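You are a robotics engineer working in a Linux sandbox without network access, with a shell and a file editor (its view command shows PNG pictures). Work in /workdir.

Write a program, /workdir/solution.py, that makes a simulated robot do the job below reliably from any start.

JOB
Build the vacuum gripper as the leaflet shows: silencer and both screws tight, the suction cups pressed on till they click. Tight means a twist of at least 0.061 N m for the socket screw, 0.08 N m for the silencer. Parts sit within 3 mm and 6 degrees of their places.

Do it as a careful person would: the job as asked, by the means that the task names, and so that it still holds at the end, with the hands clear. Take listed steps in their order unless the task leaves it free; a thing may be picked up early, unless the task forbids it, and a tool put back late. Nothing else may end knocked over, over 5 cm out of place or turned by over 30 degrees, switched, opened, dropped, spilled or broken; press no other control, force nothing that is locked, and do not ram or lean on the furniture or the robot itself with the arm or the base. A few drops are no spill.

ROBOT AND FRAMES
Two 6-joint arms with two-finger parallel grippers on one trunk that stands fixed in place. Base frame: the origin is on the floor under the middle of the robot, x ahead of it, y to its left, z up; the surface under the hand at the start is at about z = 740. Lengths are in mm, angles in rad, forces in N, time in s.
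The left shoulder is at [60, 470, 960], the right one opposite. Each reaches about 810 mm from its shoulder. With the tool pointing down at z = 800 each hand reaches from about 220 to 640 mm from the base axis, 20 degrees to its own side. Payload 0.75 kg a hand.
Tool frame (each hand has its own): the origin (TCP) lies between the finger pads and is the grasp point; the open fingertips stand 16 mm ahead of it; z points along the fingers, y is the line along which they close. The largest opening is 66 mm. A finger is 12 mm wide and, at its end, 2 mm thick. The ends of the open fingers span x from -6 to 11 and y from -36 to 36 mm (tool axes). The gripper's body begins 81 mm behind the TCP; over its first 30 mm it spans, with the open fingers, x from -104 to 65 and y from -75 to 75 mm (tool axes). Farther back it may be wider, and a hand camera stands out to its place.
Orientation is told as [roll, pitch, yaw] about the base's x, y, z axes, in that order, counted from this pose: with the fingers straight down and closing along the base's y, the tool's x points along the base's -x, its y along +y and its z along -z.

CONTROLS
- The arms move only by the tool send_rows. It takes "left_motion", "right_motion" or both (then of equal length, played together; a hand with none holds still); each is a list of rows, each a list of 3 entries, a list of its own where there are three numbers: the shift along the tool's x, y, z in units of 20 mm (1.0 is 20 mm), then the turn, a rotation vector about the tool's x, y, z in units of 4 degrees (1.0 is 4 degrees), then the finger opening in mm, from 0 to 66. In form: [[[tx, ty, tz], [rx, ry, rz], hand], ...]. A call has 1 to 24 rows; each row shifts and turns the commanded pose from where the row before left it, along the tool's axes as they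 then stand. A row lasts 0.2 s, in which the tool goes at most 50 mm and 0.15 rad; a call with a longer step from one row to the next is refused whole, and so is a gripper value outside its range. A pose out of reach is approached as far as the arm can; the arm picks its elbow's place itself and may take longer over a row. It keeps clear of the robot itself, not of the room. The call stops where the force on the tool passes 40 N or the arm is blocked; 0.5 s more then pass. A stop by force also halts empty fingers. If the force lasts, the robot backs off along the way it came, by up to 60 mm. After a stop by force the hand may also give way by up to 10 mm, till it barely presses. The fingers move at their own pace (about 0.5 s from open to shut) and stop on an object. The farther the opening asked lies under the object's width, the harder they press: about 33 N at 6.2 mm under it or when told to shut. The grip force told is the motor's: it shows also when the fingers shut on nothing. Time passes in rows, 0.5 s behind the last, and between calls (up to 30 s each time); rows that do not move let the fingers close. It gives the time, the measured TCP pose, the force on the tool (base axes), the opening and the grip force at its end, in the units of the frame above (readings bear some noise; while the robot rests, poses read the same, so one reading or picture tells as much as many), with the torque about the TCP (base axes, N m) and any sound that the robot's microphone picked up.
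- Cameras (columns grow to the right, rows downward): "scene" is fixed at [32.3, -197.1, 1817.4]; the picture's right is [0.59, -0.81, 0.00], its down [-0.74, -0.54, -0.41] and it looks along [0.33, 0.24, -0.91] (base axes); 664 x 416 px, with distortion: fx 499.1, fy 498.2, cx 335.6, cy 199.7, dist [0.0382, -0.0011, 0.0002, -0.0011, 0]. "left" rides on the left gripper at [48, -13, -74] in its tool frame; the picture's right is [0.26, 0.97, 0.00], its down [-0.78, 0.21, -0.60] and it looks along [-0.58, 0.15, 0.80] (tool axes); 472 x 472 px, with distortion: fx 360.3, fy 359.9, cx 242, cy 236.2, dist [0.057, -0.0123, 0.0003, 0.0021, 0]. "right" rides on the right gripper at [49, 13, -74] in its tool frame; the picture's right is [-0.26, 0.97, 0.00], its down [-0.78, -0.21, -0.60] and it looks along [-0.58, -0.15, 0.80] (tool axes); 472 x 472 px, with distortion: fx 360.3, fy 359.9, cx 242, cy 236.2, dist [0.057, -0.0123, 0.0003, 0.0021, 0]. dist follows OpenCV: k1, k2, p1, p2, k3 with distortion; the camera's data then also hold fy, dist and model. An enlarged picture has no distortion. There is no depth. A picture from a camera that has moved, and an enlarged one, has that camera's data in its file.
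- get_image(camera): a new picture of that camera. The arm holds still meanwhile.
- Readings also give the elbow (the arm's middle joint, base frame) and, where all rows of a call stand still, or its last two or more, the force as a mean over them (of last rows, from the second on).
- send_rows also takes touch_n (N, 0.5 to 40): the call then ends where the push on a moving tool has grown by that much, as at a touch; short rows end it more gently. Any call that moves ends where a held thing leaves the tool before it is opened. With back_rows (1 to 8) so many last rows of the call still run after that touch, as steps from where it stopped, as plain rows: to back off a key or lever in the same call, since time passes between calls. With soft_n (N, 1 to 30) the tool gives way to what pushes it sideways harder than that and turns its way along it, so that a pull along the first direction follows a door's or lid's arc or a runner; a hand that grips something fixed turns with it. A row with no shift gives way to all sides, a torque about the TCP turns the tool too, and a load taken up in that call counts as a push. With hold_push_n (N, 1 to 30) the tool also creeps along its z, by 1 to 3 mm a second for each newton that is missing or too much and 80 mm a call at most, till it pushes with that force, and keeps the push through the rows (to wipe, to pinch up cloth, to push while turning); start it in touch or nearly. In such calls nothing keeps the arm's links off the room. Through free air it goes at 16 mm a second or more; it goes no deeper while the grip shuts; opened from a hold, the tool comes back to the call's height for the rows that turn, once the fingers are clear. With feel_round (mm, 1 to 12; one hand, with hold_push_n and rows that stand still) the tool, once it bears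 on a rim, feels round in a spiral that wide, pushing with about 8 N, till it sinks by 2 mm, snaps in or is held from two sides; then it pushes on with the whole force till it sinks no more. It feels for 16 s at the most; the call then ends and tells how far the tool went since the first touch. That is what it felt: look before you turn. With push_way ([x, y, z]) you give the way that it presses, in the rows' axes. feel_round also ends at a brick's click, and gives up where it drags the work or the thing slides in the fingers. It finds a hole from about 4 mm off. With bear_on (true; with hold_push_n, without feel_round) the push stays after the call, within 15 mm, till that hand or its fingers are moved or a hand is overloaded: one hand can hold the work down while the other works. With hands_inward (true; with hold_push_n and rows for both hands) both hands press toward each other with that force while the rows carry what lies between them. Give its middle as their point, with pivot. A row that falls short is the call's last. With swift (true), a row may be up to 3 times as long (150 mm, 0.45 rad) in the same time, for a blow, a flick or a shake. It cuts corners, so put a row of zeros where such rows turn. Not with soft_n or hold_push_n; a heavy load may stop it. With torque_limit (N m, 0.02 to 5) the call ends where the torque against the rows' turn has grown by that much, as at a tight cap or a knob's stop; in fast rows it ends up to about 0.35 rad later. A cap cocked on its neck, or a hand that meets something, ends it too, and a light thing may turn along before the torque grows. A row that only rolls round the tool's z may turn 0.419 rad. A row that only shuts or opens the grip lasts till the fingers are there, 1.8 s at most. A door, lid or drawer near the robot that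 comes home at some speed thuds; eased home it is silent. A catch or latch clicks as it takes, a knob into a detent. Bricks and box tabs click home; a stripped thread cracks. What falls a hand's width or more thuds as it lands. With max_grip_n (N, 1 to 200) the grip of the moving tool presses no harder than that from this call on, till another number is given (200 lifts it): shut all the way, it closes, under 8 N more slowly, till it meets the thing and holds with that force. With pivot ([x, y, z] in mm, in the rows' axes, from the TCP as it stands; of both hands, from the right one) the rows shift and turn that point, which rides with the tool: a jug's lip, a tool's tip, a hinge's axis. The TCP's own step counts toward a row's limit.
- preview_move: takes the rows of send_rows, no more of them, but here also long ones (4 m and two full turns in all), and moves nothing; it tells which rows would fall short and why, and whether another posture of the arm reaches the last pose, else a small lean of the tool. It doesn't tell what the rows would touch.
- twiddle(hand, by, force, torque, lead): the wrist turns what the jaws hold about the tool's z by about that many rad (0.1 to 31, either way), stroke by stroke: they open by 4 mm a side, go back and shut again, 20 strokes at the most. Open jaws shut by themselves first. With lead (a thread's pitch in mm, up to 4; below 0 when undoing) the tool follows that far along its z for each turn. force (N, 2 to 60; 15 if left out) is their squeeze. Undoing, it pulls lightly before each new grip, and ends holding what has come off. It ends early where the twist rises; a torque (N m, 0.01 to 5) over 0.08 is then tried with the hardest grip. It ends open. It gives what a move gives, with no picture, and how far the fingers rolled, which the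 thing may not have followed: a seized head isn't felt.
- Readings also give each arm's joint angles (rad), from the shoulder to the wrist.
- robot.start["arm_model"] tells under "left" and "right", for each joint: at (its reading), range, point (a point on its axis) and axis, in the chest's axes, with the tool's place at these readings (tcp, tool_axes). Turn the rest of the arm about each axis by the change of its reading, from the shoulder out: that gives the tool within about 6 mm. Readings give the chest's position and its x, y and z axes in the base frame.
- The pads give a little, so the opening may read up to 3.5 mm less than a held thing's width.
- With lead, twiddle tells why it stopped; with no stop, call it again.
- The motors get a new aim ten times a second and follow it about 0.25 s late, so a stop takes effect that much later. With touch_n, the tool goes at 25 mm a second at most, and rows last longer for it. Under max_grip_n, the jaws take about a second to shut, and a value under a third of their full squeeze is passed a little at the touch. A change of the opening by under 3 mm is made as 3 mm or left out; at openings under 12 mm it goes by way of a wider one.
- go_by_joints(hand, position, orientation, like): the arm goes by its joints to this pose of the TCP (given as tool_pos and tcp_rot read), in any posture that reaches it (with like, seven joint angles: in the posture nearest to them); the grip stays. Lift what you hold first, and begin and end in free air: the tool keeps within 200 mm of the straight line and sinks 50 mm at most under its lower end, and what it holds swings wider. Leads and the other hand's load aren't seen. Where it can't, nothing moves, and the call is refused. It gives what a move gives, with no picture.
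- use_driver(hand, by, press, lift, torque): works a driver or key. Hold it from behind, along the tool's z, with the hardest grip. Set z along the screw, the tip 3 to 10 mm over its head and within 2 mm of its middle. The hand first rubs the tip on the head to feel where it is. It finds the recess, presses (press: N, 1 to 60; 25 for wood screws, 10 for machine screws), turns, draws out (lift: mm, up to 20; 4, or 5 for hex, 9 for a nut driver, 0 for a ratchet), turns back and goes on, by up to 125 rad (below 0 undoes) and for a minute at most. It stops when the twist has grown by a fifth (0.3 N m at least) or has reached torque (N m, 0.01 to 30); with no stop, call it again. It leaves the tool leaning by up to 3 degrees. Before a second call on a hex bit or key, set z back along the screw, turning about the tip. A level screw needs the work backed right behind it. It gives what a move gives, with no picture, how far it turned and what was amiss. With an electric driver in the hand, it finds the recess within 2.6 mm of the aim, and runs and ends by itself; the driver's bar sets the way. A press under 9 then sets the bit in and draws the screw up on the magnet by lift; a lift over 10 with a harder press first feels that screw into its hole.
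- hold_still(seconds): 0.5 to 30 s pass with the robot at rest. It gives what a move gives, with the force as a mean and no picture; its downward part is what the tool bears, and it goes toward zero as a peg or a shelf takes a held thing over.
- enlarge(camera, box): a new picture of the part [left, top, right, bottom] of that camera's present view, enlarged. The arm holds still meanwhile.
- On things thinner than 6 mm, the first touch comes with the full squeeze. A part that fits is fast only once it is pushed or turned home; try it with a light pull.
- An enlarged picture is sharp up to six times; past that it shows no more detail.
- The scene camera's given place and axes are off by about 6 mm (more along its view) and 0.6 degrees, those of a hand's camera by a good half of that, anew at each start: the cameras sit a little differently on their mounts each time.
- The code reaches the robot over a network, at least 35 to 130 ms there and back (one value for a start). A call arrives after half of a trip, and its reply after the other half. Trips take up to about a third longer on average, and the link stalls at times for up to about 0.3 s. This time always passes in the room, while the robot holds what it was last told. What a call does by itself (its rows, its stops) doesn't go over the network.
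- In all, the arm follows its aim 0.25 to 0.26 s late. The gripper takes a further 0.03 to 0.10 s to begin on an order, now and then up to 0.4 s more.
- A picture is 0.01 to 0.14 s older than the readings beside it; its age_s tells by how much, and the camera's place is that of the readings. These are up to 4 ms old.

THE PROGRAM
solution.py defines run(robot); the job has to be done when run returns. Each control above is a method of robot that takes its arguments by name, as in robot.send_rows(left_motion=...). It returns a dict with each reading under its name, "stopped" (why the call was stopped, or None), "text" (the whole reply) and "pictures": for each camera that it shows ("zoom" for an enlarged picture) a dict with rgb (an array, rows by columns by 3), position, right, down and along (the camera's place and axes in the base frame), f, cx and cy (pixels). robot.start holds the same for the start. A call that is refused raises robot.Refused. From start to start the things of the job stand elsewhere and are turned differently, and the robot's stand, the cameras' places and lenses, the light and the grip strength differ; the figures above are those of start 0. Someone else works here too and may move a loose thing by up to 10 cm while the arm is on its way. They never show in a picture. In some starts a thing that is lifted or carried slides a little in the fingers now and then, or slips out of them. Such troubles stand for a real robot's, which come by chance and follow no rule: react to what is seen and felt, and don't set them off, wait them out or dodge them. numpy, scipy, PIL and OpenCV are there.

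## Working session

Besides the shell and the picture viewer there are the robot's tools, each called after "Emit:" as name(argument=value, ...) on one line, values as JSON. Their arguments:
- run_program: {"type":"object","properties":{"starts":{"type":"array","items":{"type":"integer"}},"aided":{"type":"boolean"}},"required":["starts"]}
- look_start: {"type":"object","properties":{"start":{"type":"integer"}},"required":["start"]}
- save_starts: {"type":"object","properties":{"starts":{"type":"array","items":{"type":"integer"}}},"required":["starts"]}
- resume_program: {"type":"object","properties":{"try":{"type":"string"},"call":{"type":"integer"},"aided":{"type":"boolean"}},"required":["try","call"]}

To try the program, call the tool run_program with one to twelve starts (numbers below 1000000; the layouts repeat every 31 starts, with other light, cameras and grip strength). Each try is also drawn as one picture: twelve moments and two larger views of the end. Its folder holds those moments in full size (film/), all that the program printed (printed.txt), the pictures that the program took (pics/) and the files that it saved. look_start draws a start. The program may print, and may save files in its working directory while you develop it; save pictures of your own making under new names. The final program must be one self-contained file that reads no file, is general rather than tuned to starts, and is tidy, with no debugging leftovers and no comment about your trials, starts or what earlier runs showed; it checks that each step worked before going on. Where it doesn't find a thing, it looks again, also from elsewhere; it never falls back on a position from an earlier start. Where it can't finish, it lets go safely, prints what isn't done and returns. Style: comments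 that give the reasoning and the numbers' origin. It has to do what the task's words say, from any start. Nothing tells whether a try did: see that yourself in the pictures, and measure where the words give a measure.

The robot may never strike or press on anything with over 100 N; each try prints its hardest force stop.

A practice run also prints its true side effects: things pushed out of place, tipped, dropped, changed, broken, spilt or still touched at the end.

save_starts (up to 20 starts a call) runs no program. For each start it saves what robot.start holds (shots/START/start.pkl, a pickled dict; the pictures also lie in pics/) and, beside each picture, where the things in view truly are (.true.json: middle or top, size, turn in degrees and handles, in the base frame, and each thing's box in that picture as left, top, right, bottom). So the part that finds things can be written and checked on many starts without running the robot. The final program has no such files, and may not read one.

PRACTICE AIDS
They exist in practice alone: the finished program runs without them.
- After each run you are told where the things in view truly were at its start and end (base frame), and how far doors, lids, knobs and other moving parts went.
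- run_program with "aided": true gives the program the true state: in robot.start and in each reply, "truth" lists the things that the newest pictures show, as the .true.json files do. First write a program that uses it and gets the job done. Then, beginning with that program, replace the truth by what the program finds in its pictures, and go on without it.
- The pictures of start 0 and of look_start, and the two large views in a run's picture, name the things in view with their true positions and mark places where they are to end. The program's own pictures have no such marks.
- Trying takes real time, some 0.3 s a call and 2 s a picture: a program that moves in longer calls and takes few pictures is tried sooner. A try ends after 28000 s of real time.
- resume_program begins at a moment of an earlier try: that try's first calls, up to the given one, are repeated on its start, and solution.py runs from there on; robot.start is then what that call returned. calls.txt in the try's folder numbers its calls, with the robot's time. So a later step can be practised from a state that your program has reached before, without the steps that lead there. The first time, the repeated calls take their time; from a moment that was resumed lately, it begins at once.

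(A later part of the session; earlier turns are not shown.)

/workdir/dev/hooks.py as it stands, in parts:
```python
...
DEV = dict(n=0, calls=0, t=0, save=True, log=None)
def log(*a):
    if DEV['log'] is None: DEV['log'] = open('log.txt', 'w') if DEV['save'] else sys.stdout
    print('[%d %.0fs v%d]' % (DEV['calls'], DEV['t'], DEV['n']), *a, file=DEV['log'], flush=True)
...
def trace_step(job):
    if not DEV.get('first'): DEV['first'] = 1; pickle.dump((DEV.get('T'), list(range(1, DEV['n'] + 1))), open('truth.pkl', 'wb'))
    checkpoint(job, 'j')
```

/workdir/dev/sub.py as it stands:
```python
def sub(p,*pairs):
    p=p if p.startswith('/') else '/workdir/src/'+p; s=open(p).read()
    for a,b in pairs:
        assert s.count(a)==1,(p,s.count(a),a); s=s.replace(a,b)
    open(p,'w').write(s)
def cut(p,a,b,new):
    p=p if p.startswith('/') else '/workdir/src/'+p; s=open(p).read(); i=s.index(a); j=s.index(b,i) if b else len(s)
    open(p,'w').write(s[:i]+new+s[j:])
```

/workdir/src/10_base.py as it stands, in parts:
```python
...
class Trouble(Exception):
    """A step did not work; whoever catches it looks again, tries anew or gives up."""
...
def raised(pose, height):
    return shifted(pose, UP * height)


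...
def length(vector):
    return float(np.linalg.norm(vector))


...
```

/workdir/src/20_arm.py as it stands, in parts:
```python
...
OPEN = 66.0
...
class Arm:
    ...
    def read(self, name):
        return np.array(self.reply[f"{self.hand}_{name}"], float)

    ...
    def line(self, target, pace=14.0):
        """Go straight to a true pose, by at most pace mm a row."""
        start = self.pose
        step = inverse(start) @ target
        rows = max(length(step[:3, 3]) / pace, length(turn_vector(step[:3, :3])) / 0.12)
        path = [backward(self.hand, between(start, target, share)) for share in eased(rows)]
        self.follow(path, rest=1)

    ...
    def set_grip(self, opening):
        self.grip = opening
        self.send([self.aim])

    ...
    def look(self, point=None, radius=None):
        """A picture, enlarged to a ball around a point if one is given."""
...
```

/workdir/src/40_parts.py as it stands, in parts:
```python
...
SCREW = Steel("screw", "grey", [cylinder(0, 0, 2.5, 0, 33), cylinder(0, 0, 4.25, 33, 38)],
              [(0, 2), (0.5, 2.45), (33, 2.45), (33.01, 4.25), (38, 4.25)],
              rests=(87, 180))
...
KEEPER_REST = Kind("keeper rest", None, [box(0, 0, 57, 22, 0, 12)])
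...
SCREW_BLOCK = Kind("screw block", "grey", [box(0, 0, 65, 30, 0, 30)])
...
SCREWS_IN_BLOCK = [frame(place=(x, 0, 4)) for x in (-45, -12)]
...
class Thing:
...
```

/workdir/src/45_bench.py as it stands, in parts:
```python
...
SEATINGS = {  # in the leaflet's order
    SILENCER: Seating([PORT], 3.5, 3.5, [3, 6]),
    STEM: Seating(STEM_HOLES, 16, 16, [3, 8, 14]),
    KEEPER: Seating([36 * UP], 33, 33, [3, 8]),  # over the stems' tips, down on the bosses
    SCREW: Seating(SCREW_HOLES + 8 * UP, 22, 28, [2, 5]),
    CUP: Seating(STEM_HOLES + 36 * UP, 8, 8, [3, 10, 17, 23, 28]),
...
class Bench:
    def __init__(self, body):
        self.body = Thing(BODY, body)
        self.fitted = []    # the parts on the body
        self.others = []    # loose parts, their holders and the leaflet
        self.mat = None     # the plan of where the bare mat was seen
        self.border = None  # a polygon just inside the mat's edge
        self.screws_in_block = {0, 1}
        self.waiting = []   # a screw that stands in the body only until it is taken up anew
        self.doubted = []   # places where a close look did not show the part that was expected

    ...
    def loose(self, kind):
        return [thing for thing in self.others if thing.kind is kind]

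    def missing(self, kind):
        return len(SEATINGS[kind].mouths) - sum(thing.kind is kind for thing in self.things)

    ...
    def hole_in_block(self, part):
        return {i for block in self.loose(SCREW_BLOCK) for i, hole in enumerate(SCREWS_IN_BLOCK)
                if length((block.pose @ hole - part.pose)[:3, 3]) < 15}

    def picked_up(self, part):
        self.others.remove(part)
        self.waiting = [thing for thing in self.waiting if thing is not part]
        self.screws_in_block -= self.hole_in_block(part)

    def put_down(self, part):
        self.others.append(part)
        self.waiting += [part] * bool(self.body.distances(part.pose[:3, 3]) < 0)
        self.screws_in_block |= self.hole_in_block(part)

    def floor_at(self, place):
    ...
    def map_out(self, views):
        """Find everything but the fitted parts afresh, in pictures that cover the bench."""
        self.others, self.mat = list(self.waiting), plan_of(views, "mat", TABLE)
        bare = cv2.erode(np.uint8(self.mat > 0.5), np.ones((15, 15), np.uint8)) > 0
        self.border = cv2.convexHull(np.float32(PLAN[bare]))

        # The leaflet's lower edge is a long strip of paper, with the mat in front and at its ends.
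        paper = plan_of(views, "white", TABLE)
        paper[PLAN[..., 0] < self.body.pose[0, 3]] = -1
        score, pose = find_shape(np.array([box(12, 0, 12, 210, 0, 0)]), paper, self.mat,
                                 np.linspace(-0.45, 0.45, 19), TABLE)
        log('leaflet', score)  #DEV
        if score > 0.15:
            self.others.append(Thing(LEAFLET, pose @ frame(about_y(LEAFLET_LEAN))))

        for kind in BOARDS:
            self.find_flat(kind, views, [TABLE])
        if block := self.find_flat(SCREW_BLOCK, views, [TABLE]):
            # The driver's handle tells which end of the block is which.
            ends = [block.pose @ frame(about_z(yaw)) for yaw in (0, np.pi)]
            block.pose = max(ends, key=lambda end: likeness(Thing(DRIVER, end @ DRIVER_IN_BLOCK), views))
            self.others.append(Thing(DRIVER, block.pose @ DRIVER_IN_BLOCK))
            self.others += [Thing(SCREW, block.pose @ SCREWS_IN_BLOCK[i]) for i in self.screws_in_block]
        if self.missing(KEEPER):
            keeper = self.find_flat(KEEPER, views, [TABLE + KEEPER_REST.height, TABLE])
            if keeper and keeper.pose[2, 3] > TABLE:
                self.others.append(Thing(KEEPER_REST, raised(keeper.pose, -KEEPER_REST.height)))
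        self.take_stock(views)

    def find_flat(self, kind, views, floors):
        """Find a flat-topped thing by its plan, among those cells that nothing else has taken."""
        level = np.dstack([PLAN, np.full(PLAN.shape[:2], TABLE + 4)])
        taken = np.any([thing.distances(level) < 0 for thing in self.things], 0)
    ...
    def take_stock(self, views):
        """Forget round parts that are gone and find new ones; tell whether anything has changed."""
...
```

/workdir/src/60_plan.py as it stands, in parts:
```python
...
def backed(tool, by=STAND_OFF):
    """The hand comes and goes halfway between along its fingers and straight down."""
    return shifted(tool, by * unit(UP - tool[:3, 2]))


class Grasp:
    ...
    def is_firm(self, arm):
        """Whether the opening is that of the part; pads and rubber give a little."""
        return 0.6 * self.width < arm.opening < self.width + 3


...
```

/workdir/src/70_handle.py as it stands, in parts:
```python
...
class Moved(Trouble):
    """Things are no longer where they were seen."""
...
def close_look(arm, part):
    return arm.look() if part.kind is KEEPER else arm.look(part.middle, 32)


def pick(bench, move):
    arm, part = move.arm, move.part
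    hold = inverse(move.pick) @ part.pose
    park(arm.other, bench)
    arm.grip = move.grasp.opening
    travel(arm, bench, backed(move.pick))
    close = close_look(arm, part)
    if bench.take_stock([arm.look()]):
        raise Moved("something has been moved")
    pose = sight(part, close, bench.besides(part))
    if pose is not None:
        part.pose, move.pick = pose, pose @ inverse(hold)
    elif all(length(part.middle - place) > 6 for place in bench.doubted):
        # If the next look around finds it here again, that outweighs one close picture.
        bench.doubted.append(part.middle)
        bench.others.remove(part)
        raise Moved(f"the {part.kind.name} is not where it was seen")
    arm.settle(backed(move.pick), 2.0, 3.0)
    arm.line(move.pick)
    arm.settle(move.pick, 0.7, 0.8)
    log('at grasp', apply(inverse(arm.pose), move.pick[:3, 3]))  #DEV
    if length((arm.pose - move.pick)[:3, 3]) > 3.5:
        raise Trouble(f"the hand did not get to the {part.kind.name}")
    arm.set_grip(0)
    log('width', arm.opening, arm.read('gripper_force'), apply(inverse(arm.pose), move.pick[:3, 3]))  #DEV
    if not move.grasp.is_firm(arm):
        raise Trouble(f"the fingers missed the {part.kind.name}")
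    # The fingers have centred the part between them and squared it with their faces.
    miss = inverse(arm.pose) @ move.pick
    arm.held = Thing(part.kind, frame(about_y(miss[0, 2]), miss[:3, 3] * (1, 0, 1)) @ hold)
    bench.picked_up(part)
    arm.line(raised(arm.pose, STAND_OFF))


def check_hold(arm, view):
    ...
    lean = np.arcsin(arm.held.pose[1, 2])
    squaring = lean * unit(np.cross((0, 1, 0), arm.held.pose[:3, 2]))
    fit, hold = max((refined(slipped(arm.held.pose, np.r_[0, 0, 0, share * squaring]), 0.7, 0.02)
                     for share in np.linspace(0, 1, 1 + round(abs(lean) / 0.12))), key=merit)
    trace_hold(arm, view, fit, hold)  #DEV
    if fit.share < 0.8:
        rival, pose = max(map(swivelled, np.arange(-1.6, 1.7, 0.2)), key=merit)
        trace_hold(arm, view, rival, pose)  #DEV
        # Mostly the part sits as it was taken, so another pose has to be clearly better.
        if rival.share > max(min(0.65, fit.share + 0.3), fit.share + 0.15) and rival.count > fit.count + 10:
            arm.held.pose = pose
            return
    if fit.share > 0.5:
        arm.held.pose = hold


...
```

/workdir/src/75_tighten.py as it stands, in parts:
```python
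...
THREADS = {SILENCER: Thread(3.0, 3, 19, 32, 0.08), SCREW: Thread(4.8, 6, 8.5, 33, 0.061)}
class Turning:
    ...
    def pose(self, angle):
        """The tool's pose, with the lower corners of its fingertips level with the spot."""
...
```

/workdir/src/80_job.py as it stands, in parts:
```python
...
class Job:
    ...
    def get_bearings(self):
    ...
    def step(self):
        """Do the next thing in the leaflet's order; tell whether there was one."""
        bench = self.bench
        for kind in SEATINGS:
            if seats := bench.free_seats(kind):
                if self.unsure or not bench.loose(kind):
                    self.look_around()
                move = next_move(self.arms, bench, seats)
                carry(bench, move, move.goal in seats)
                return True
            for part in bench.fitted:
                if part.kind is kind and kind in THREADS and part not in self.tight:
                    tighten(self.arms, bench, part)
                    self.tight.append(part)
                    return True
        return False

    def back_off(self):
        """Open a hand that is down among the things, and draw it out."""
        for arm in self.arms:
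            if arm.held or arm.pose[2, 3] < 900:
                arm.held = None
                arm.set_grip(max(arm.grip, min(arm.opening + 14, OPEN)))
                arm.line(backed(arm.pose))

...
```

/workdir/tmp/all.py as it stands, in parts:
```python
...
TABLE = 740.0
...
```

```bash
cd /workdir; cat src/75_tighten.py; cat dev/x_full.py; ls dev
```

```text
# ---------------------------------------------------------------------------------------------
# Tightening with the fingers, as the leaflet shows no tool
# ---------------------------------------------------------------------------------------------


class Thread:
    """A threaded part: how far it screws in and by how many turns, its head's width, how high
    above its foot the fingertips go, and the twist in N m that it is to bear."""

    def __init__(self, depth, turns, width, tips, twist):
        self.depth, self.turns, self.width, self.tips, self.twist = depth, turns, width, tips, twist


THREADS = {SILENCER: Thread(3.0, 3, 19, 32, 0.08), SCREW: Thread(4.8, 6, 8.5, 33, 0.061)}


class Turning:
    """A way for a hand to turn a part, in strokes from -half to +half, clockwise from above.

    An upright hand only rolls. One that has to lean in order to reach would climb off the head that
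    way, so the whole arm swings it round the part's axis.
    """

    def __init__(self, arm, part, lean, half):
        self.arm, self.thread, self.lean, self.half = arm, THREADS[part.kind], lean, half
        self.rolls = lean < 0.07
        self.opening = self.thread.width + 7
        self.spot = apply(part.pose, UP * (self.thread.tips - self.thread.depth))
        self.angle = 0.0

    def pose(self, angle):
        """The tool's pose, with the lower corners of its fingertips level with the spot."""
        heading = bearing(self.spot - shoulder(self.arm.hand))
        if self.rolls:
            turn, x = tool_turn(heading, self.lean) @ about_z(angle), 0.5
        else:
            turn, x = tool_turn(heading - angle, self.lean), min(PAD_X + 8 * self.lean, TIP_X[1] - 2)
        return frame(turn, self.spot + UP * (TIP_X[1] - x) * np.sin(self.lean) - turn @ (x, 0, TIP))

    def cost(self, things):
        """Fewer strokes and less lean are better."""
        poses = [self.pose(angle) for angle in np.linspace(-self.half, self.half, 7)]
        cost = max(posture_cost(self.arm.hand, pose) for pose in poses)
        if np.isfinite(cost):
            cost += max(crowding(gaps(self.arm, pose, hand_points(self.opening), things)) for pose in poses)
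        return cost + 8 * self.lean + 3 / self.half

    def take_hold(self, angle):
        """Let go, turn back to that angle and grip; tell whether the part is between the fingers."""
        arm, tool = self.arm, self.pose(angle)
        arm.set_grip(self.opening)
        if self.rolls:
            arm.roll(turn_vector(arm.pose[:3, :3].T @ tool[:3, :3])[2])
        else:
            arm.press(hover(arm, tool, 0.9), 1.5)
        for _ in range(3):
            miss = apply(arm.pose, UP * TIP) - apply(tool, UP * TIP)
            if length(miss[:2]) < 2.4 and abs(miss[2]) < 0.2 * self.thread.width:
                break
            arm.press(hover(arm, tool, 0.9), 1.5)
            if self.rolls:
                arm.relax()
        arm.set_grip(0)
        self.angle = angle
        log('  took', apply(inverse(tool), apply(arm.pose, UP * TIP)) - UP * TIP, arm.opening)  #DEV
        return self.holds

    @property
    def holds(self):
        return 0.6 * self.thread.width < self.arm.opening < self.thread.width + 3

    def turn(self, by):
        """Turn on with the fingers shut, and return the twist at the end."""
        if self.rolls:
            self.arm.roll(by)
        else:
            angles = self.angle + np.linspace(0, by, int(by / 0.13) + 2)[1:]
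            self.arm.follow([backward(self.arm.hand, self.pose(angle)) for angle in angles], force=2.0)
        self.angle += by
        return self.arm.twist

    def stroke(self, steps, is_loose):
        """Take a new hold and turn by these angles: the twist after each, or None if the hold failed."""
        with contextlib.suppress(Stopped):
            if self.take_hold(-sum(steps) / 2):
                if is_loose:
                    self.arm.press(self.arm.pose, 3)  # or the wandering hand might lift it out
                twists = np.array([self.turn(step) for step in steps])
                if is_loose:
                    self.arm.relax()
                if self.holds:
                    return twists
        self.arm.set_grip(self.opening)
        self.arm.line(raised(self.arm.pose, 8))
        return None


def tighten(arms, bench, part):
    """Turn a part stroke by stroke until the fingers slip on it with more than the asked twist."""
    things = [thing for thing in bench.besides(part) if thing.kind is not KEEPER or part.kind is SILENCER]
    ways = [Turning(arm, part, lean, half) for arm in arms for lean in np.arange(0, 0.75, 0.02)
            for half in ((1.2, 0.6) if lean < 0.07 else (0.65, 0.45))]
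    cost, turning = min(((way.cost(things), way) for way in ways), key=first)
    if np.isinf(cost):
        raise Trouble(f"the {part.kind.name} is out of reach")
    arm, thread = turning.arm, turning.thread
    log('tighten', arm.hand, 'lean %.2f half %.2f cost %.1f' % (turning.lean, turning.half, cost))  #DEV
    park(arm.other, bench)
    arm.grip = turning.opening
    travel(arm, bench, backed(turning.pose(0), 35))
    turning.spot += seeming_shift(bench, arm.look())
    arm.line(raised(turning.pose(0), 8))

    turns, proof, missed = 0.0, 0.0, 0
    while proof < 1:
        # The twist on a slipping head waxes and wanes every eighth of a turn, so once the part
        # ought to be home, each stroke spans that in small steps.
        is_test = turns > thread.turns
        steps = [0.1] * 9 if is_test else [2 * turning.half]
        twists = turning.stroke(steps, is_loose=turning.rolls and turns < 0.7)
        missed = missed + 1 if twists is None else 0
        if missed > 3 and turns == 0:
            bench.fitted.remove(part)
            raise Trouble(f"the {part.kind.name} is not in its hole")
        if missed > 3 or turns > thread.turns + 3:
            raise Trouble(f"the {part.kind.name} does not get tight")
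        if twists is not None:
            turns += sum(steps) / (2 * np.pi)
            # A reading is off by about 0.02 N m, so the three highest are taken together. Two
            # strokes well over the asked twist will do, or eight that are just over it.
            share = is_test * np.sort(twists)[-3:].mean() / thread.twist
            proof += 1 / 2 if share > 1.4 else 1 / 8 if share > 1.1 else 0
        trace_stroke(turning, part, turns, twists, 0)  #DEV
    arm.set_grip(turning.opening)
    arm.line(backed(arm.pose, 35))
    part.pose = raised(part.pose, -thread.depth)


_run = run
def run(robot):
    robot = spy(robot)
    try:
        if 'STATE' in globals():
            job = restore(robot); DEV['first'] = 1
            for a in job.arms: a.reply = robot.robot.start
            job.work()
        else: _run(robot)
    except Exception:
        import traceback; log(traceback.format_exc()); print('CRASH')
    log('END')
anfric.py
ansend.py
anstiff.py
build.py
fake.py
fitbody.py
fitfinger.py
fitfinger2.py
fitkin.py
fitkin2.py
fitprof.py
gshape.py
hooks.py
kin.py
l.sh
layouts.py
lg.sh
lib0.py
m.py
mont.py
names.py
off.py
plot.py
sub.py
sv.py
tab.py
tcramp.py
thold.py
tmap.py
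tplan.py
tsight.py
vis.py
x_cal.py
x_fric.py
x_full.py
x_prof.py
x_tq.py
xlib.py
```

```bash
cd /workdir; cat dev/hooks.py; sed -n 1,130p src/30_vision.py
```

```text
import pickle, time, base64, sys, io
np.set_printoptions(precision=2, suppress=True, linewidth=170)
DEV = dict(n=0, calls=0, t=0, save=True, log=None)
def log(*a):
    if DEV['log'] is None: DEV['log'] = open('log.txt', 'w') if DEV['save'] else sys.stdout
    print('[%d %.0fs v%d]' % (DEV['calls'], DEV['t'], DEV['n']), *a, file=DEV['log'], flush=True)
def trace_view(v):
    DEV['n'] += 1; v.n = DEV['n']
    if DEV['save']:
        pickle.dump(dict(raw=v.raw, f=v.f, centre=v.centre, reading=v.reading, opening=v.opening, hand=v.arm.hand, offsets=v.arm.offsets, mount=v.arm.mount, given=v.arm.given_mount, wb=v.arm.white_balance, truth=DEV['spy'].truth, held=v.arm.held and (v.arm.held.kind.name, v.arm.held.pose)), open('v%03d.pkl' % v.n, 'wb'))
def trace_fit(fit, sights, outline):
    for view, plane, hidden, pose in sights(fit.x):
        im = getattr(view, 'im', None)
        if im is None:
            im = view.im = view.raw[:, :, ::-1].copy()
        px, _ = outline_in(view, outline(pose), pose); ok = view.shows(px, hidden)
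        for p, o in zip(px, ok):
            if o: cv2.circle(im, (int(p[0]*8), int(p[1]*8)), 6, (255, 0, 255), -1, cv2.LINE_AA, 3)
        cv2.imwrite(('' if DEV['save'] else '/workdir/tmp/') + 'o%03d.jpg' % view.n, im, [1, 95])
def trace_send(a):
    if DEV['save']:
        with open('sends.pkl', 'ab') as f: pickle.dump((DEV['calls'], a.hand, backward(a.hand, a.aim), a.reading, a.way, a.read('contact_force'), a.read('ft_torque'), a.opening), f)
def trace_calibration(c):
    m = c.misses(c.x)[24:]
    log('calib body', c.body[:2, 3], 'yaw %.2f' % np.degrees(c.x[2]), 'n', len(c.sightings), 'rms %.2f' % np.sqrt((m**2).mean()), 'tips', m[6*len(c.sightings):])
    for a in c.arms: log('   ', a.hand, np.degrees(a.offsets), a.mount[:3, 3] - a.given_mount[:3, 3])
class Spy:
    def __init__(s, robot): s.robot = robot; s.start = robot.start; s.Refused = robot.Refused; s.truth = robot.start.get('truth'); s.verbose = False
    def __getattr__(s, name):
        f = getattr(s.robot, name)
        def g(**kw):
            DEV['calls'] += 1
            if DEV['t'] and DEV['t'] - DEV.setdefault('t0', DEV['t']) > DEV.get('cap', 1900): raise RuntimeError('time cap')
            r = f(**kw); DEV['t'] = r.get('time', DEV['t'])
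            if r.get('truth'):
                s.truth = r['truth']; DEV['T'] = DEV.get('T', []) + [t for t in s.truth if not any(u['centre'] == t['centre'] for u in DEV.get('T', []))]
            if 'time' in r:
                h = kw.get('hand') or ('left' if 'left_motion' in kw else 'right')
                extra = {k: v for k, v in r.items() if not k.startswith(('left_', 'right_', 'chest')) and k not in ('text', 'time', 'truth', 'pictures') and 'joints allow' not in k and v}
                opts = {k: v for k, v in kw.items() if 'motion' not in k}
                if s.verbose or extra or name != 'send_rows':
                    log('  >', name[:7], h[0], len(kw.get(h + '_motion', [])), opts or '', r[h + '_tool_pos'], 'F', r[h + '_contact_force'], 'Tz', r[h + '_ft_torque'][2], 'w', r[h + '_grip_width'], r[h + '_gripper_force'], extra or '')
            return r
        return g
    def true(s, name, near=None):
        L = [t for t in s.truth or [] if t['name'] == name]
        if near is not None: L.sort(key=lambda t: length(np.array(t['centre'])[:2] - near[:2]))
        return L
class _P(pickle.Pickler):
    def persistent_id(s, o): return 'robot' if isinstance(o, Spy) else o.name if isinstance(o, Kind) else None
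    def reducer_override(s, o):
        if isinstance(o, type) and globals().get(o.__name__) is o and o.__module__ == __name__: return getattr, (DEV['spy'], 'cls_' + o.__name__)
        return NotImplemented
def checkpoint(obj, name):
    b = io.BytesIO(); _P(b).dump((obj, DEV['calls'], DEV['n'], {h: {k: v for k, v in p.items()} for h, p in DEV['spy'].start['pictures'].items() if h != 'scene'}))
    import zlib; open('ck_%s_%d.pkl' % (name, DEV['calls']), 'wb').write(zlib.compress(b.getvalue())); log('checkpoint', name)
def spy(robot):
    s = DEV['spy'] = Spy(robot)
    for k, v in list(globals().items()):
        if isinstance(v, type): s.__dict__['cls_' + k] = v
    s.start = dict(s.start)
    s.start['pictures'] = {h: dict(p, rgb=np.zeros_like(p['rgb']) if h != 'scene' else p['rgb']) for h, p in s.start['pictures'].items()}
    return s
def restore(s, data=None):
    import zlib
    u = pickle.Unpickler(io.BytesIO(zlib.decompress(data or base64.b64decode(STATE)))); u.persistent_load = lambda n: s if n == 'robot' else next(k for k in list(globals().values()) + BOARDS if isinstance(k, Kind) and k.name == n)
    obj, DEV['calls'], DEV['n'], s.start['pictures'] = u.load()
    return obj
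def trace_move(m, cost, seats):
    h = m.arm.hand; tl = lambda T: '%.0f/%.0f' % (np.degrees(np.arccos(-T[2, 2])), stretch(h, T))
    log('MOVE', m.part.kind.name, h, m.part.middle.round(), '->', m.goal.middle.round(), '' if m.goal in seats else 'RELAY', 'w', m.grasp.width, 'cost %.1f' % cost, 'pick', tl(m.pick), backward(h, m.pick)[3:].round(1), 'put', tl(m.put), backward(h, m.put)[3:].round(1))
TN = {'stem': 'brass stem', 'screw': 'socket screw'}
def true_of(kind, near):
    L = DEV['spy'].true(TN.get(kind.name, kind.name), near)
    return L and '%s t%s y%s' % (np.array(L[0]['centre']), L[0]['tilt'], L[0]['yaw'])
def trace_hold(arm, view, fit, hold):
    m = Thing(arm.held.kind, view.tool @ hold).middle; d = hold @ inverse(arm.held.pose)
    log('hold', (hold - arm.held.pose)[:3, 3].round(1), '%.0fdeg' % np.degrees(turn_vector(d[:3, :3])[1]), fit.count, '%.2f' % fit.share, m.round(1), true_of(arm.held.kind, m))
def trace_hover(arm, mouth):
    spot = arm.held.pose[:3, 3] if arm.held else UP * TIP
    log('hover', apply(arm.pose, spot) - apply(mouth, spot))
def trace_stroke(t, part, turned, twists, idle):
    arm = t.arm; see = DEV['spy'].truth and (twists is None or len(twists) > 1 or DEV.get('see'))
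    if see: arm.look(apply(arm.pose, (3, 0, 14)), 15)
    log('  stroke %.1f' % turned, twists if twists is None else twists - (idle or 0), 'idle %.3f' % (idle or 0), 'w', arm.opening, (apply(arm.pose, UP * TIP) - apply(t.pose(t.angle), UP * TIP)).round(1), true_of(part.kind, part.middle) if see else '')
def trace_step(job):
    if not DEV.get('first'): DEV['first'] = 1; pickle.dump((DEV.get('T'), list(range(1, DEV['n'] + 1))), open('truth.pkl', 'wb'))
    checkpoint(job, 'j')
# ---------------------------------------------------------------------------------------------
# Pictures, and fitting known shapes to their edges
# ---------------------------------------------------------------------------------------------

TIP = 16.0          # the fingertips stand this far ahead of the TCP
TIP_X = (-1.7, 8.3)  # a fingertip's edge; its middle lies beside the tool's axis
FLARE = 0.376       # a finger widens by this much to each side for each mm from its tip
SPLAY = 0.105       # and its inner face falls back by this much


def finger_corners(opening, side):
    """The corners of a hull around one finger, in the tool's axes."""
    corners = []
    for z, spread, inner, outer in ((TIP, 0, 0, 1), (-42, 22, 5, 24), (-53, 27, 5, 25),
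                                    (-60, 25, 5, 25), (-74, 17, 6, 25)):
        corners += [(x, side * (opening / 2 + y), z)
                    for x in (TIP_X[0] - spread, TIP_X[1] + spread) for y in (inner, outer)]
    return np.array(corners)


class View:
    """An undistorted picture from a hand, with the readings that place its camera."""

    def __init__(self, picture, arm):
        self.arm, self.reading, self.opening = arm, arm.reading, arm.opening
        self.raw = picture["rgb"]
        self.f, self.centre = picture["f"], np.array([picture["cx"], picture["cy"]])
        self.size = np.array(self.raw.shape[1::-1])
        fingers = [self.pixels(apply(inverse(arm.mount), finger_corners(self.opening, side)))
                   for side in (1, -1)]
        self.fingers = self.filled(fingers)
        trace_view(self)  #DEV

    @property
    def tool(self):
        return forward(self.arm.hand, self.reading + self.arm.offsets)

    @property
    def camera(self):
        return self.tool @ self.arm.mount

    def colours(self, blur=0.8):
        """The red, green and blue planes without the camera's colour cast."""
        rgb = cv2.GaussianBlur(self.raw.astype(np.float32), (0, 0), blur)
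        return np.moveaxis(rgb * self.arm.white_balance, 2, 0)

    def masks(self):
        """Which pixels have the colour of which material. Ratios of the planes ignore the shade."""
        red, green, blue = self.colours() + 1
        r, b = np.log(red / green), np.log(blue / green)
        masks = {"mat": (abs(r + 0.27) < 0.1) & (abs(b + 0.17) < 0.1),
                 "wood": (abs(r - 0.09) < 0.1) & (abs(b + 0.38) < 0.15),
                 "white": (abs(r + 0.04) < 0.1) & (abs(b + 0.11) < 0.09) & (green > 55),
                 "grey": (abs(r + 0.06) < 0.1) & (abs(b) < 0.1),
                 "brass": (abs(r - 0.17) < 0.28) & (b < -0.62),
                 "orange": (r > 0.55) & (r + b < -0.05),
                 "red": (r > 0.5) & (r + b > 0.1),
                 "blue": (r < -0.2) & (b > 0.15)}
        lit = (red + green > 45) & ~self.fingers
        return {name: mask & lit for name, mask in masks.items()}

    def pixels(self, in_camera):
        return self.centre + self.f * in_camera[..., :2] / np.maximum(in_camera[..., 2:], 1.0)

    def project(self, points):
        return self.pixels(apply(inverse(self.camera), points))

    def on_level(self, pixels, z):
        """Where the rays through these pixels meet the height z."""
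        camera = self.camera
        slopes = (np.asarray(pixels, float) - self.centre) / self.f
        rays = np.concatenate([slopes, np.ones_like(slopes[..., :1])], -1) @ camera[:3, :3].T
        return camera[:3, 3] + rays * (z - camera[2, 3]) / np.minimum(rays[..., 2:], -1e-3)

    def filled(self, hulls):
        """A mask of the convex hulls of some sets of pixels."""
        mask = np.zeros(self.raw.shape[:2], np.uint8)
        for pixels in hulls:
            hull = cv2.convexHull(np.round(np.clip(pixels, -4000, 4000) * 8).astype(np.int32))
            cv2.fillConvexPoly(mask, hull, 1, shift=3)
        return mask > 0

    def at(self, plane, pixels):
        column, row = np.moveaxis(np.clip(np.round(pixels), 0, self.size - 1).astype(int), -1, 0)
        return plane[row, column]

    def shows(self, pixels, hidden=None):
        inside = ((pixels > 2) & (pixels < self.size - 3)).all(-1)
        return inside & ~self.at(self.fingers if hidden is None else hidden, pixels)


def grown(mask, by):
    size = 2 * int(round(by)) + 1
    disc = cv2.getStructuringElement(cv2.MORPH_ELLIPSE, (size, size))
    return cv2.dilate(mask.astype(np.uint8), disc) > 0


# An outline is an array of samples along a thing's edges. Each holds a point, the edge's direction
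# there, and the direction in which the thing's colour ends.

def straight_edge(a, b, outward, count):
    a, b = np.array(a, float), np.array(b, float)
    return np.array([[a + (b - a) * (i + 0.5) / count, unit(b - a), outward] for i in range(count)])


def round_edge(middle, radius, count, hole=False):
    angles = np.arange(count) * 2 * np.pi / count
    out = np.c_[np.cos(angles), np.sin(angles), np.zeros(count)]
    return np.stack([np.array(middle) + radius * out, np.cross(UP, out), -out if hole else out], 1)


def outline_in(view, outline, to_camera):
    """An outline's pixels, and its outward normals in the picture."""
    points = outline[:, 0]
    pixels, along, outward = (view.pixels(apply(to_camera, points + 0.1 * step))
                              for step in (0, outline[:, 1], outline[:, 2]))
    normals = unit((along - pixels)[:, ::-1] * [1, -1])
    return pixels, normals * np.sign((normals * (outward - pixels)).sum(1, keepdims=True))


def contrast(inner, outer):
    """A real plane is brighter on a thing than beside it; a complex one is merely different."""
    return abs(inner - outer) if np.iscomplexobj(inner) else inner - outer


def steepest_fall(plane, pixels, normals, reach):
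    """For each pixel, where within reach along its normal the plane falls most, and how steeply."""
    steps = np.arange(-reach - 1, reach + 1.01, 0.5)
    spots = pixels[:, None] + steps[:, None] * normals[:, None]
```

```bash
cd /workdir; cat dev/off.py dev/thold.py dev/build.py; ls runs | tail -30; df -h . | tail -1
```

```text
# offline helpers: exec the sources with hooks, load saved views
import sys,glob,os,types
_src=''.join(open(f).read() for f in sorted(glob.glob('/workdir/src/*.py')))+open('/workdir/dev/hooks.py').read()
open('/workdir/tmp/all.py','w').write(_src)
exec(compile(_src,'/workdir/tmp/all.py','exec'))
DEV['save']=False
def loadview(run,n,arm=None):
    d=pickle.load(open(glob.glob('/workdir/runs/%s/v%03d.pkl'%(run,n))[0],'rb'))
    a=Arm.__new__(Arm) if arm is None else arm
    if arm is None: a.hand=d['hand'];a.offsets=d['offsets'];a.mount=d['mount'];a.given_mount=d['given'];a.white_balance=d['wb']
    v=View.__new__(View); v.arm=a; v.reading=d['reading']; v.opening=d['opening']; v.raw=d['raw']; v.f=d['f']; v.centre=d['centre']
    v.size=np.array(v.raw.shape[1::-1]); v.n=n
    v.fingers=v.filled([v.pixels(apply(inverse(a.mount),finger_corners(v.opening,s))) for s in (1,-1)])
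    return v
def show(ims,cols,scale=1,name='m'):
    ims=[(getattr(i,'im',None) if getattr(i,'im',None) is not None else i.raw[:,:,::-1]) if isinstance(i,View) else i for i in ims]
    ims=[cv2.resize(np.ascontiguousarray(i),None,fx=scale,fy=scale,interpolation=cv2.INTER_CUBIC if scale>1 else cv2.INTER_AREA) for i in ims]
    H=max(i.shape[0] for i in ims);W=max(i.shape[1] for i in ims);n=(len(ims)+cols-1)//cols
    m=np.zeros((H*n,W*cols,3),np.uint8)
    for k,i in enumerate(ims): m[k//cols*H:k//cols*H+i.shape[0],k%cols*W:k%cols*W+i.shape[1]]=i if i.ndim==3 else i[...,None]
    cv2.imwrite('/workdir/tmp/%s.png'%name,m)
def loadck(path):
    class R: start={'pictures':{}}; Refused=Exception
    s=spy(R()); return restore(s,open(glob.glob('/workdir/runs/'+path)[0],'rb').read())
def loadrun(run):
    c=loadck(run+'/ck_cal*'); T,ns=pickle.load(open(glob.glob('/workdir/runs/%s/truth.pkl'%run)[0],'rb'))
    A={a.hand:a for a in c.arms}; V={}
    for f in sorted(glob.glob('/workdir/runs/%s/v*.pkl'%run)):
        n=int(f[-7:-4]); V[n]=loadview(run,n,A[pickle.load(open(f,'rb'))['hand']])
    return c,T,ns,V
def firstck(run):
    fs=glob.glob('/workdir/runs/%s/ck_j_*.pkl'%run); return min(fs,key=lambda f:int(f.split('_')[-1][:-4]))[len('/workdir/runs/'):]
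def jobviews(run,ck=None,ns=range(1,27)):
    job=loadck(run+'/ck_j_%d.pkl'%ck if ck else firstck(run)); A={a.hand:a for a in job.arms}
    return job,[loadview(run,n,A[pickle.load(open(glob.glob('/workdir/runs/%s/v%03d.pkl'%(run,n))[0],'rb'))['hand']]) for n in ns]
def vinfo(run,n): return pickle.load(open(glob.glob('/workdir/runs/%s/v%03d.pkl'%(run,n))[0],'rb'))
exec(open('/workdir/dev/off.py').read())
import re
K={k.name:k for k in SEATINGS}; rng=np.random.default_rng(0); trace_fit=lambda *a:None
R={}
def trace_hold(arm,view,fit,hold): R['r']+=(fit.count,fit.share)
for run in sys.argv[2:]:
  for d in sorted(glob.glob('/workdir/runs/'+run)):
    run=os.path.basename(d)
    for l in open(d+'/log.txt'):
        m=re.match(r'\[\d+ \d+s v(\d+)\] hold',l)
        if not m: continue
        n=int(m[1]); v=loadview(run,n); a=v.arm; name,pose=vinfo(run,n)['held']
        if sys.argv[1] not in name: continue
        a.reply={a.hand+'_grip_width':v.opening}; out=''
        for k in range(3):
            x=[np.zeros(6),np.r_[4*pose[:3,2]*rng.choice([-1,1]),0,0,0],np.array([rng.uniform(-4,4),0,rng.uniform(-4,4),0,rng.uniform(-.6,.6),0])][k]; pad=np.array([PAD_X,0,10])
            a.held=Thing(K[name],frame(turn_by(x[3:]),pad+x[:3])@shifted(pose,-pad)); t0=time.time(); R['r']=(); check_hold(a,v)
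            e=a.held.pose[:3,3]-pose[:3,3]; ax=e@pose[:3,2]
            out+=' | %3d %.2f %3d %.2f'%(R['r']+(0,0))[:4]+' %4.1f %4.1f %2.0f'%(length(e-ax*pose[:3,2]),ax,np.degrees(angle_between(a.held.pose[:3,2],pose[:3,2])))
            if k==0: pose=a.held.pose
        print(run[9:],n,name[:4],'%3.0f'%np.degrees(np.arctan2(-pose[0,2],-pose[2,2])),out)
print(time.time()-t0)
import sys,glob,re,base64,os
# build.py            -> final (no #DEV lines);  build.py devfile [state.pkl] -> with dev hooks
src=''.join(open(f).read() for f in sorted(glob.glob('/workdir/src/*.py')))
if len(sys.argv)>1:
    src+=open('/workdir/dev/hooks.py').read()
    if len(sys.argv)>2: src+='\nSTATE=%r\n'%base64.b64encode(open(sys.argv[2],'rb').read())
    src+=open(sys.argv[1]).read()
else:
    src=''.join(l for l in src.splitlines(True) if not l.rstrip().endswith('#DEV')).rstrip()+'\n'
open(os.environ.get('OUT','/workdir/solution.py'),'w').write(src)
compile(src,'solution.py','exec')
023_start7
024_start0
024_start4
024_start5
025_start0
026_start0
027_start1
027_start11
027_start14
027_start15
027_start2
027_start21
027_start24
027_start27
027_start4
027_start5
027_start7
027_start8
028_start1
028_start10
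028_start11
028_start14
028_start2
028_start21
028_start27
028_start28
028_start4
028_start5
028_start7
028_start9
/dev/vda        252G  7.2G   74G   9% /
```

```bash
cd /workdir; cat > tmp/e1.py <<'EOF'
exec(open('/workdir/dev/sub.py').read())
sub('70_handle.py',
("""        # Mostly the part sits as it was taken, so another pose has to be clearly better.
        if rival.share > max(min(0.65, fit.share + 0.3), fit.share + 0.15) and rival.count > fit.count + 10:
""","""        # Mostly the part sits as it was taken, so another pose has to be clearly better; the more
        # so for a screw, whose faint edges are easily mistaken.
        least = 0.75 if kind is SCREW else min(0.65, fit.share + 0.3)
        if rival.share > max(least, fit.share + 0.15) and rival.count > fit.count + 10:
"""),
("""    close = close_look(arm, part)
    if bench.take_stock([arm.look()]):
        raise Moved("something has been moved")
""","""    close, wide = close_look(arm, part), arm.look()
    if bench.take_stock([wide]):
        raise Moved("something has been moved")
"""),
("""        bench.others.remove(part)
        raise Moved(f"the {part.kind.name} is not where it was seen")
""","""        bench.forget(part)
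        bench.take_stock([wide])
        raise Moved(f"the {part.kind.name} is not where it was seen")
"""),
("""    if not move.grasp.is_firm(arm):
        raise Trouble(f"the fingers missed the {part.kind.name}")
""","""    bench.forget(part)
    if not move.grasp.is_firm(arm):
        raise Trouble(f"the fingers missed the {part.kind.name}")
"""),
("""    bench.picked_up(part)
""",""))
sub('45_bench.py',
("""        self.screws_in_block = {0, 1}
""","""        self.emptied = []   # the holes of the screw block that have no screw, the latest one last
"""),
("""        return {i for block in self.loose(SCREW_BLOCK) for i, hole in enumerate(SCREWS_IN_BLOCK)
                if length((block.pose @ hole - part.pose)[:3, 3]) < 15}

    def picked_up(self, part):
""","""        return [i for block in self.loose(SCREW_BLOCK) for i, hole in enumerate(SCREWS_IN_BLOCK)
                if length((block.pose @ hole - part.pose)[:3, 3]) < 15]

    def forget(self, part):
"""),
("""        self.screws_in_block -= self.hole_in_block(part)
""","""        self.emptied += self.hole_in_block(part)
"""),
("""        self.screws_in_block |= self.hole_in_block(part)
""","""        self.emptied = [hole for hole in self.emptied if hole not in self.hole_in_block(part)]
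"""),
("""            self.others += [Thing(SCREW, block.pose @ SCREWS_IN_BLOCK[i]) for i in self.screws_in_block]
""","""            self.others += [Thing(SCREW, block.pose @ hole) for i, hole in enumerate(SCREWS_IN_BLOCK)
                            if i not in self.emptied]
"""),
("""                self.others.append(Thing(KEEPER_REST, raised(keeper.pose, -KEEPER_REST.height)))
        self.take_stock(views)
""","""                self.others.append(Thing(KEEPER_REST, raised(keeper.pose, -KEEPER_REST.height)))
        self.take_stock(views)
        if block and self.emptied and self.missing(SCREW) > 0:
            # A screw that lies nowhere may have slid back into its hole; a close look will tell.
            self.put_down(Thing(SCREW, block.pose @ SCREWS_IN_BLOCK[self.emptied[-1]]))
"""))
sub('80_job.py',
("""        bench = self.bench
        for kind in SEATINGS:
""","""        if self.bench is None:
            self.get_bearings()
            return True
        bench = self.bench
        for kind in SEATINGS:
"""))
cut('80_job.py','    def back_off(self):',None,'''    def left_to_do(self):
        fitted = self.bench.fitted if self.bench else []
        steps = [f"tighten a {part.kind.name}" for part in fitted
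                 if part.kind in THREADS and part not in self.tight]
        for kind, seating in SEATINGS.items():
            lacking = len(seating.mouths) - sum(part.kind is kind for part in fitted)
            steps += [f"fit a {kind.name}", f"tighten a {kind.name}"][:1 + (kind in THREADS)] * lacking
        return steps

    def work(self):
        """Take step after step, for as long as one in several gets the job further."""
        in_vain, fewest = 0, len(self.left_to_do())
        while in_vain < PATIENCE:
            try:
                trace_step(self)  #DEV
                if not self.step():
                    return
            except Moved as trouble:
                print(f"Looking again: {trouble}.")
                log('TROUBLE', trouble)  #DEV
                self.unsure = any(self.bench.missing(kind) for kind in SEATINGS)
            except Trouble as trouble:
                print(f"Trying anew: {trouble}.")
                log('TROUBLE', trouble)  #DEV
                self.unsure = True
                for arm in self.arms:
                    persist(back_off, arm)
            left = len(self.left_to_do())
            in_vain, fewest = (0, left) if left < fewest else (in_vain + 1, fewest)


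def persist(action, *arguments):
    """Repeat a move that gets stopped on its way, a few times at most."""
    for _ in range(3):
        with contextlib.suppress(Trouble):
            action(*arguments)
            return


def back_off(arm):
    """Open a hand that is down among the things, and draw it out."""
    arm.held = None
    if arm.grip == 0:
        arm.set_grip(min(arm.opening + 8, OPEN))
    if arm.pose[2, 3] < TABLE + 160:
        arm.line(backed(arm.pose))


def run(robot):
    job = Job(robot)
    job.work()
    for arm in job.arms if job.bench else []:
        persist(park, arm, job.bench)
    steps = job.left_to_do()
    print(f"Not done: {', '.join(steps)}." if steps else "The vacuum gripper is built.")
''')
sub('80_job.py',("""# ---------------------------------------------------------------------------------------------


class Job:""","""# ---------------------------------------------------------------------------------------------

PATIENCE = 12  # steps without progress; moving parts out of corners and turning them over takes some


class Job:"""))
EOF
python3 tmp/e1.py; sed -i 's/^def trace_step(job):/def trace_step(job):\n    if job.bench is None: return/' dev/hooks.py; cat dev/fake.py; grep -n "screws_in_block\|picked_up" -r dev src
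```

```text
# smoke test of the handling code with a kinematic stand-in: fake.py 'run*/ck_j_N.pkl'
exec(open('/workdir/dev/off.py').read())
job=loadck(sys.argv[1]); s=DEV['spy']; pic=pickle.load(open('/workdir/runs/025_start0/v027.pkl','rb'))
class Fake:
    def __init__(f): f.r=dict(job.arms[0].reply); f.r.pop('truth',None); f.r={k:v for k,v in f.r.items() if k.startswith(('left_','right_','time'))}
    def send_rows(f,**kw):
        a=job.arms['right_motion' in kw]; h=a.hand; rows=kw[h+'_motion']; assert 0<len(rows)<=24
        for t,r,g in rows:
            assert length(t)*20<=50 and 0<=g<=66 and np.radians(4*length(r))<=(.419 if length(r[:2])<1e-9 else .15),(t,r,g)
        q=backward(h,a.aim); q=q-a.lead(q,a.way); r=f.r=dict(f.r)
        r[h+'_joint angles']=np.insert(q,2,0); r[h+'_tool_pos']=forward(h,q)[:3,3]; r[h+'_grip_width']=max(g,DEV.get('w',0)); r[h+'_ft_torque']=[0,0,.15*(g==0)*(DEV['calls']>DEV.get('c0',0)+40)]; r['time']+=.2*len(rows)+.6
        if a.held and a.held.kind is CUP and (a.pose@a.held.pose)[2,3]<832: a.sounds+='snap'
        return r
    def enlarge(f,**kw): return dict(pictures=dict(zoom=dict(rgb=pic['raw'],f=pic['f'],cx=pic['centre'][0],cy=pic['centre'][1])))
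s.robot=Fake(); s.robot.r['stopped']=None; job.bench.waiting=[]; job.bench.doubted=[]; job.bench.screws_in_block=set(job.bench.screws_in_block)
_s=sight
def sight(p,*a,**k): _s(p,*a,**k); return p.pose
Bench.take_stock=lambda *a: False
_c=carry
def carry(b,m,*a): DEV['w']=m.grasp.width-1; return _c(b,m,*a)
_t=tighten
def tighten(a,b,p): DEV['c0']=DEV['calls']; DEV['w']=THREADS[p.kind].width-1; return _t(a,b,p)
_l=log
def log(*a):
    if a[0] in ('MOVE','TROUBLE','tighten') or len(sys.argv)>2: _l(*a)
trace_fit=trace_step=lambda *a: None
DEV['cap']=1e9; job.work(); print('done',DEV['t'],DEV['calls'])
dev/fake.py:15:s.robot=Fake(); s.robot.r['stopped']=None; job.bench.waiting=[]; job.bench.doubted=[]; job.bench.screws_in_block=set(job.bench.screws_in_block)
dev/tplan.py:35:            b.picked_up(m.part); (b.fitted.append if m.goal in seats else b.put_down)(m.goal)
```

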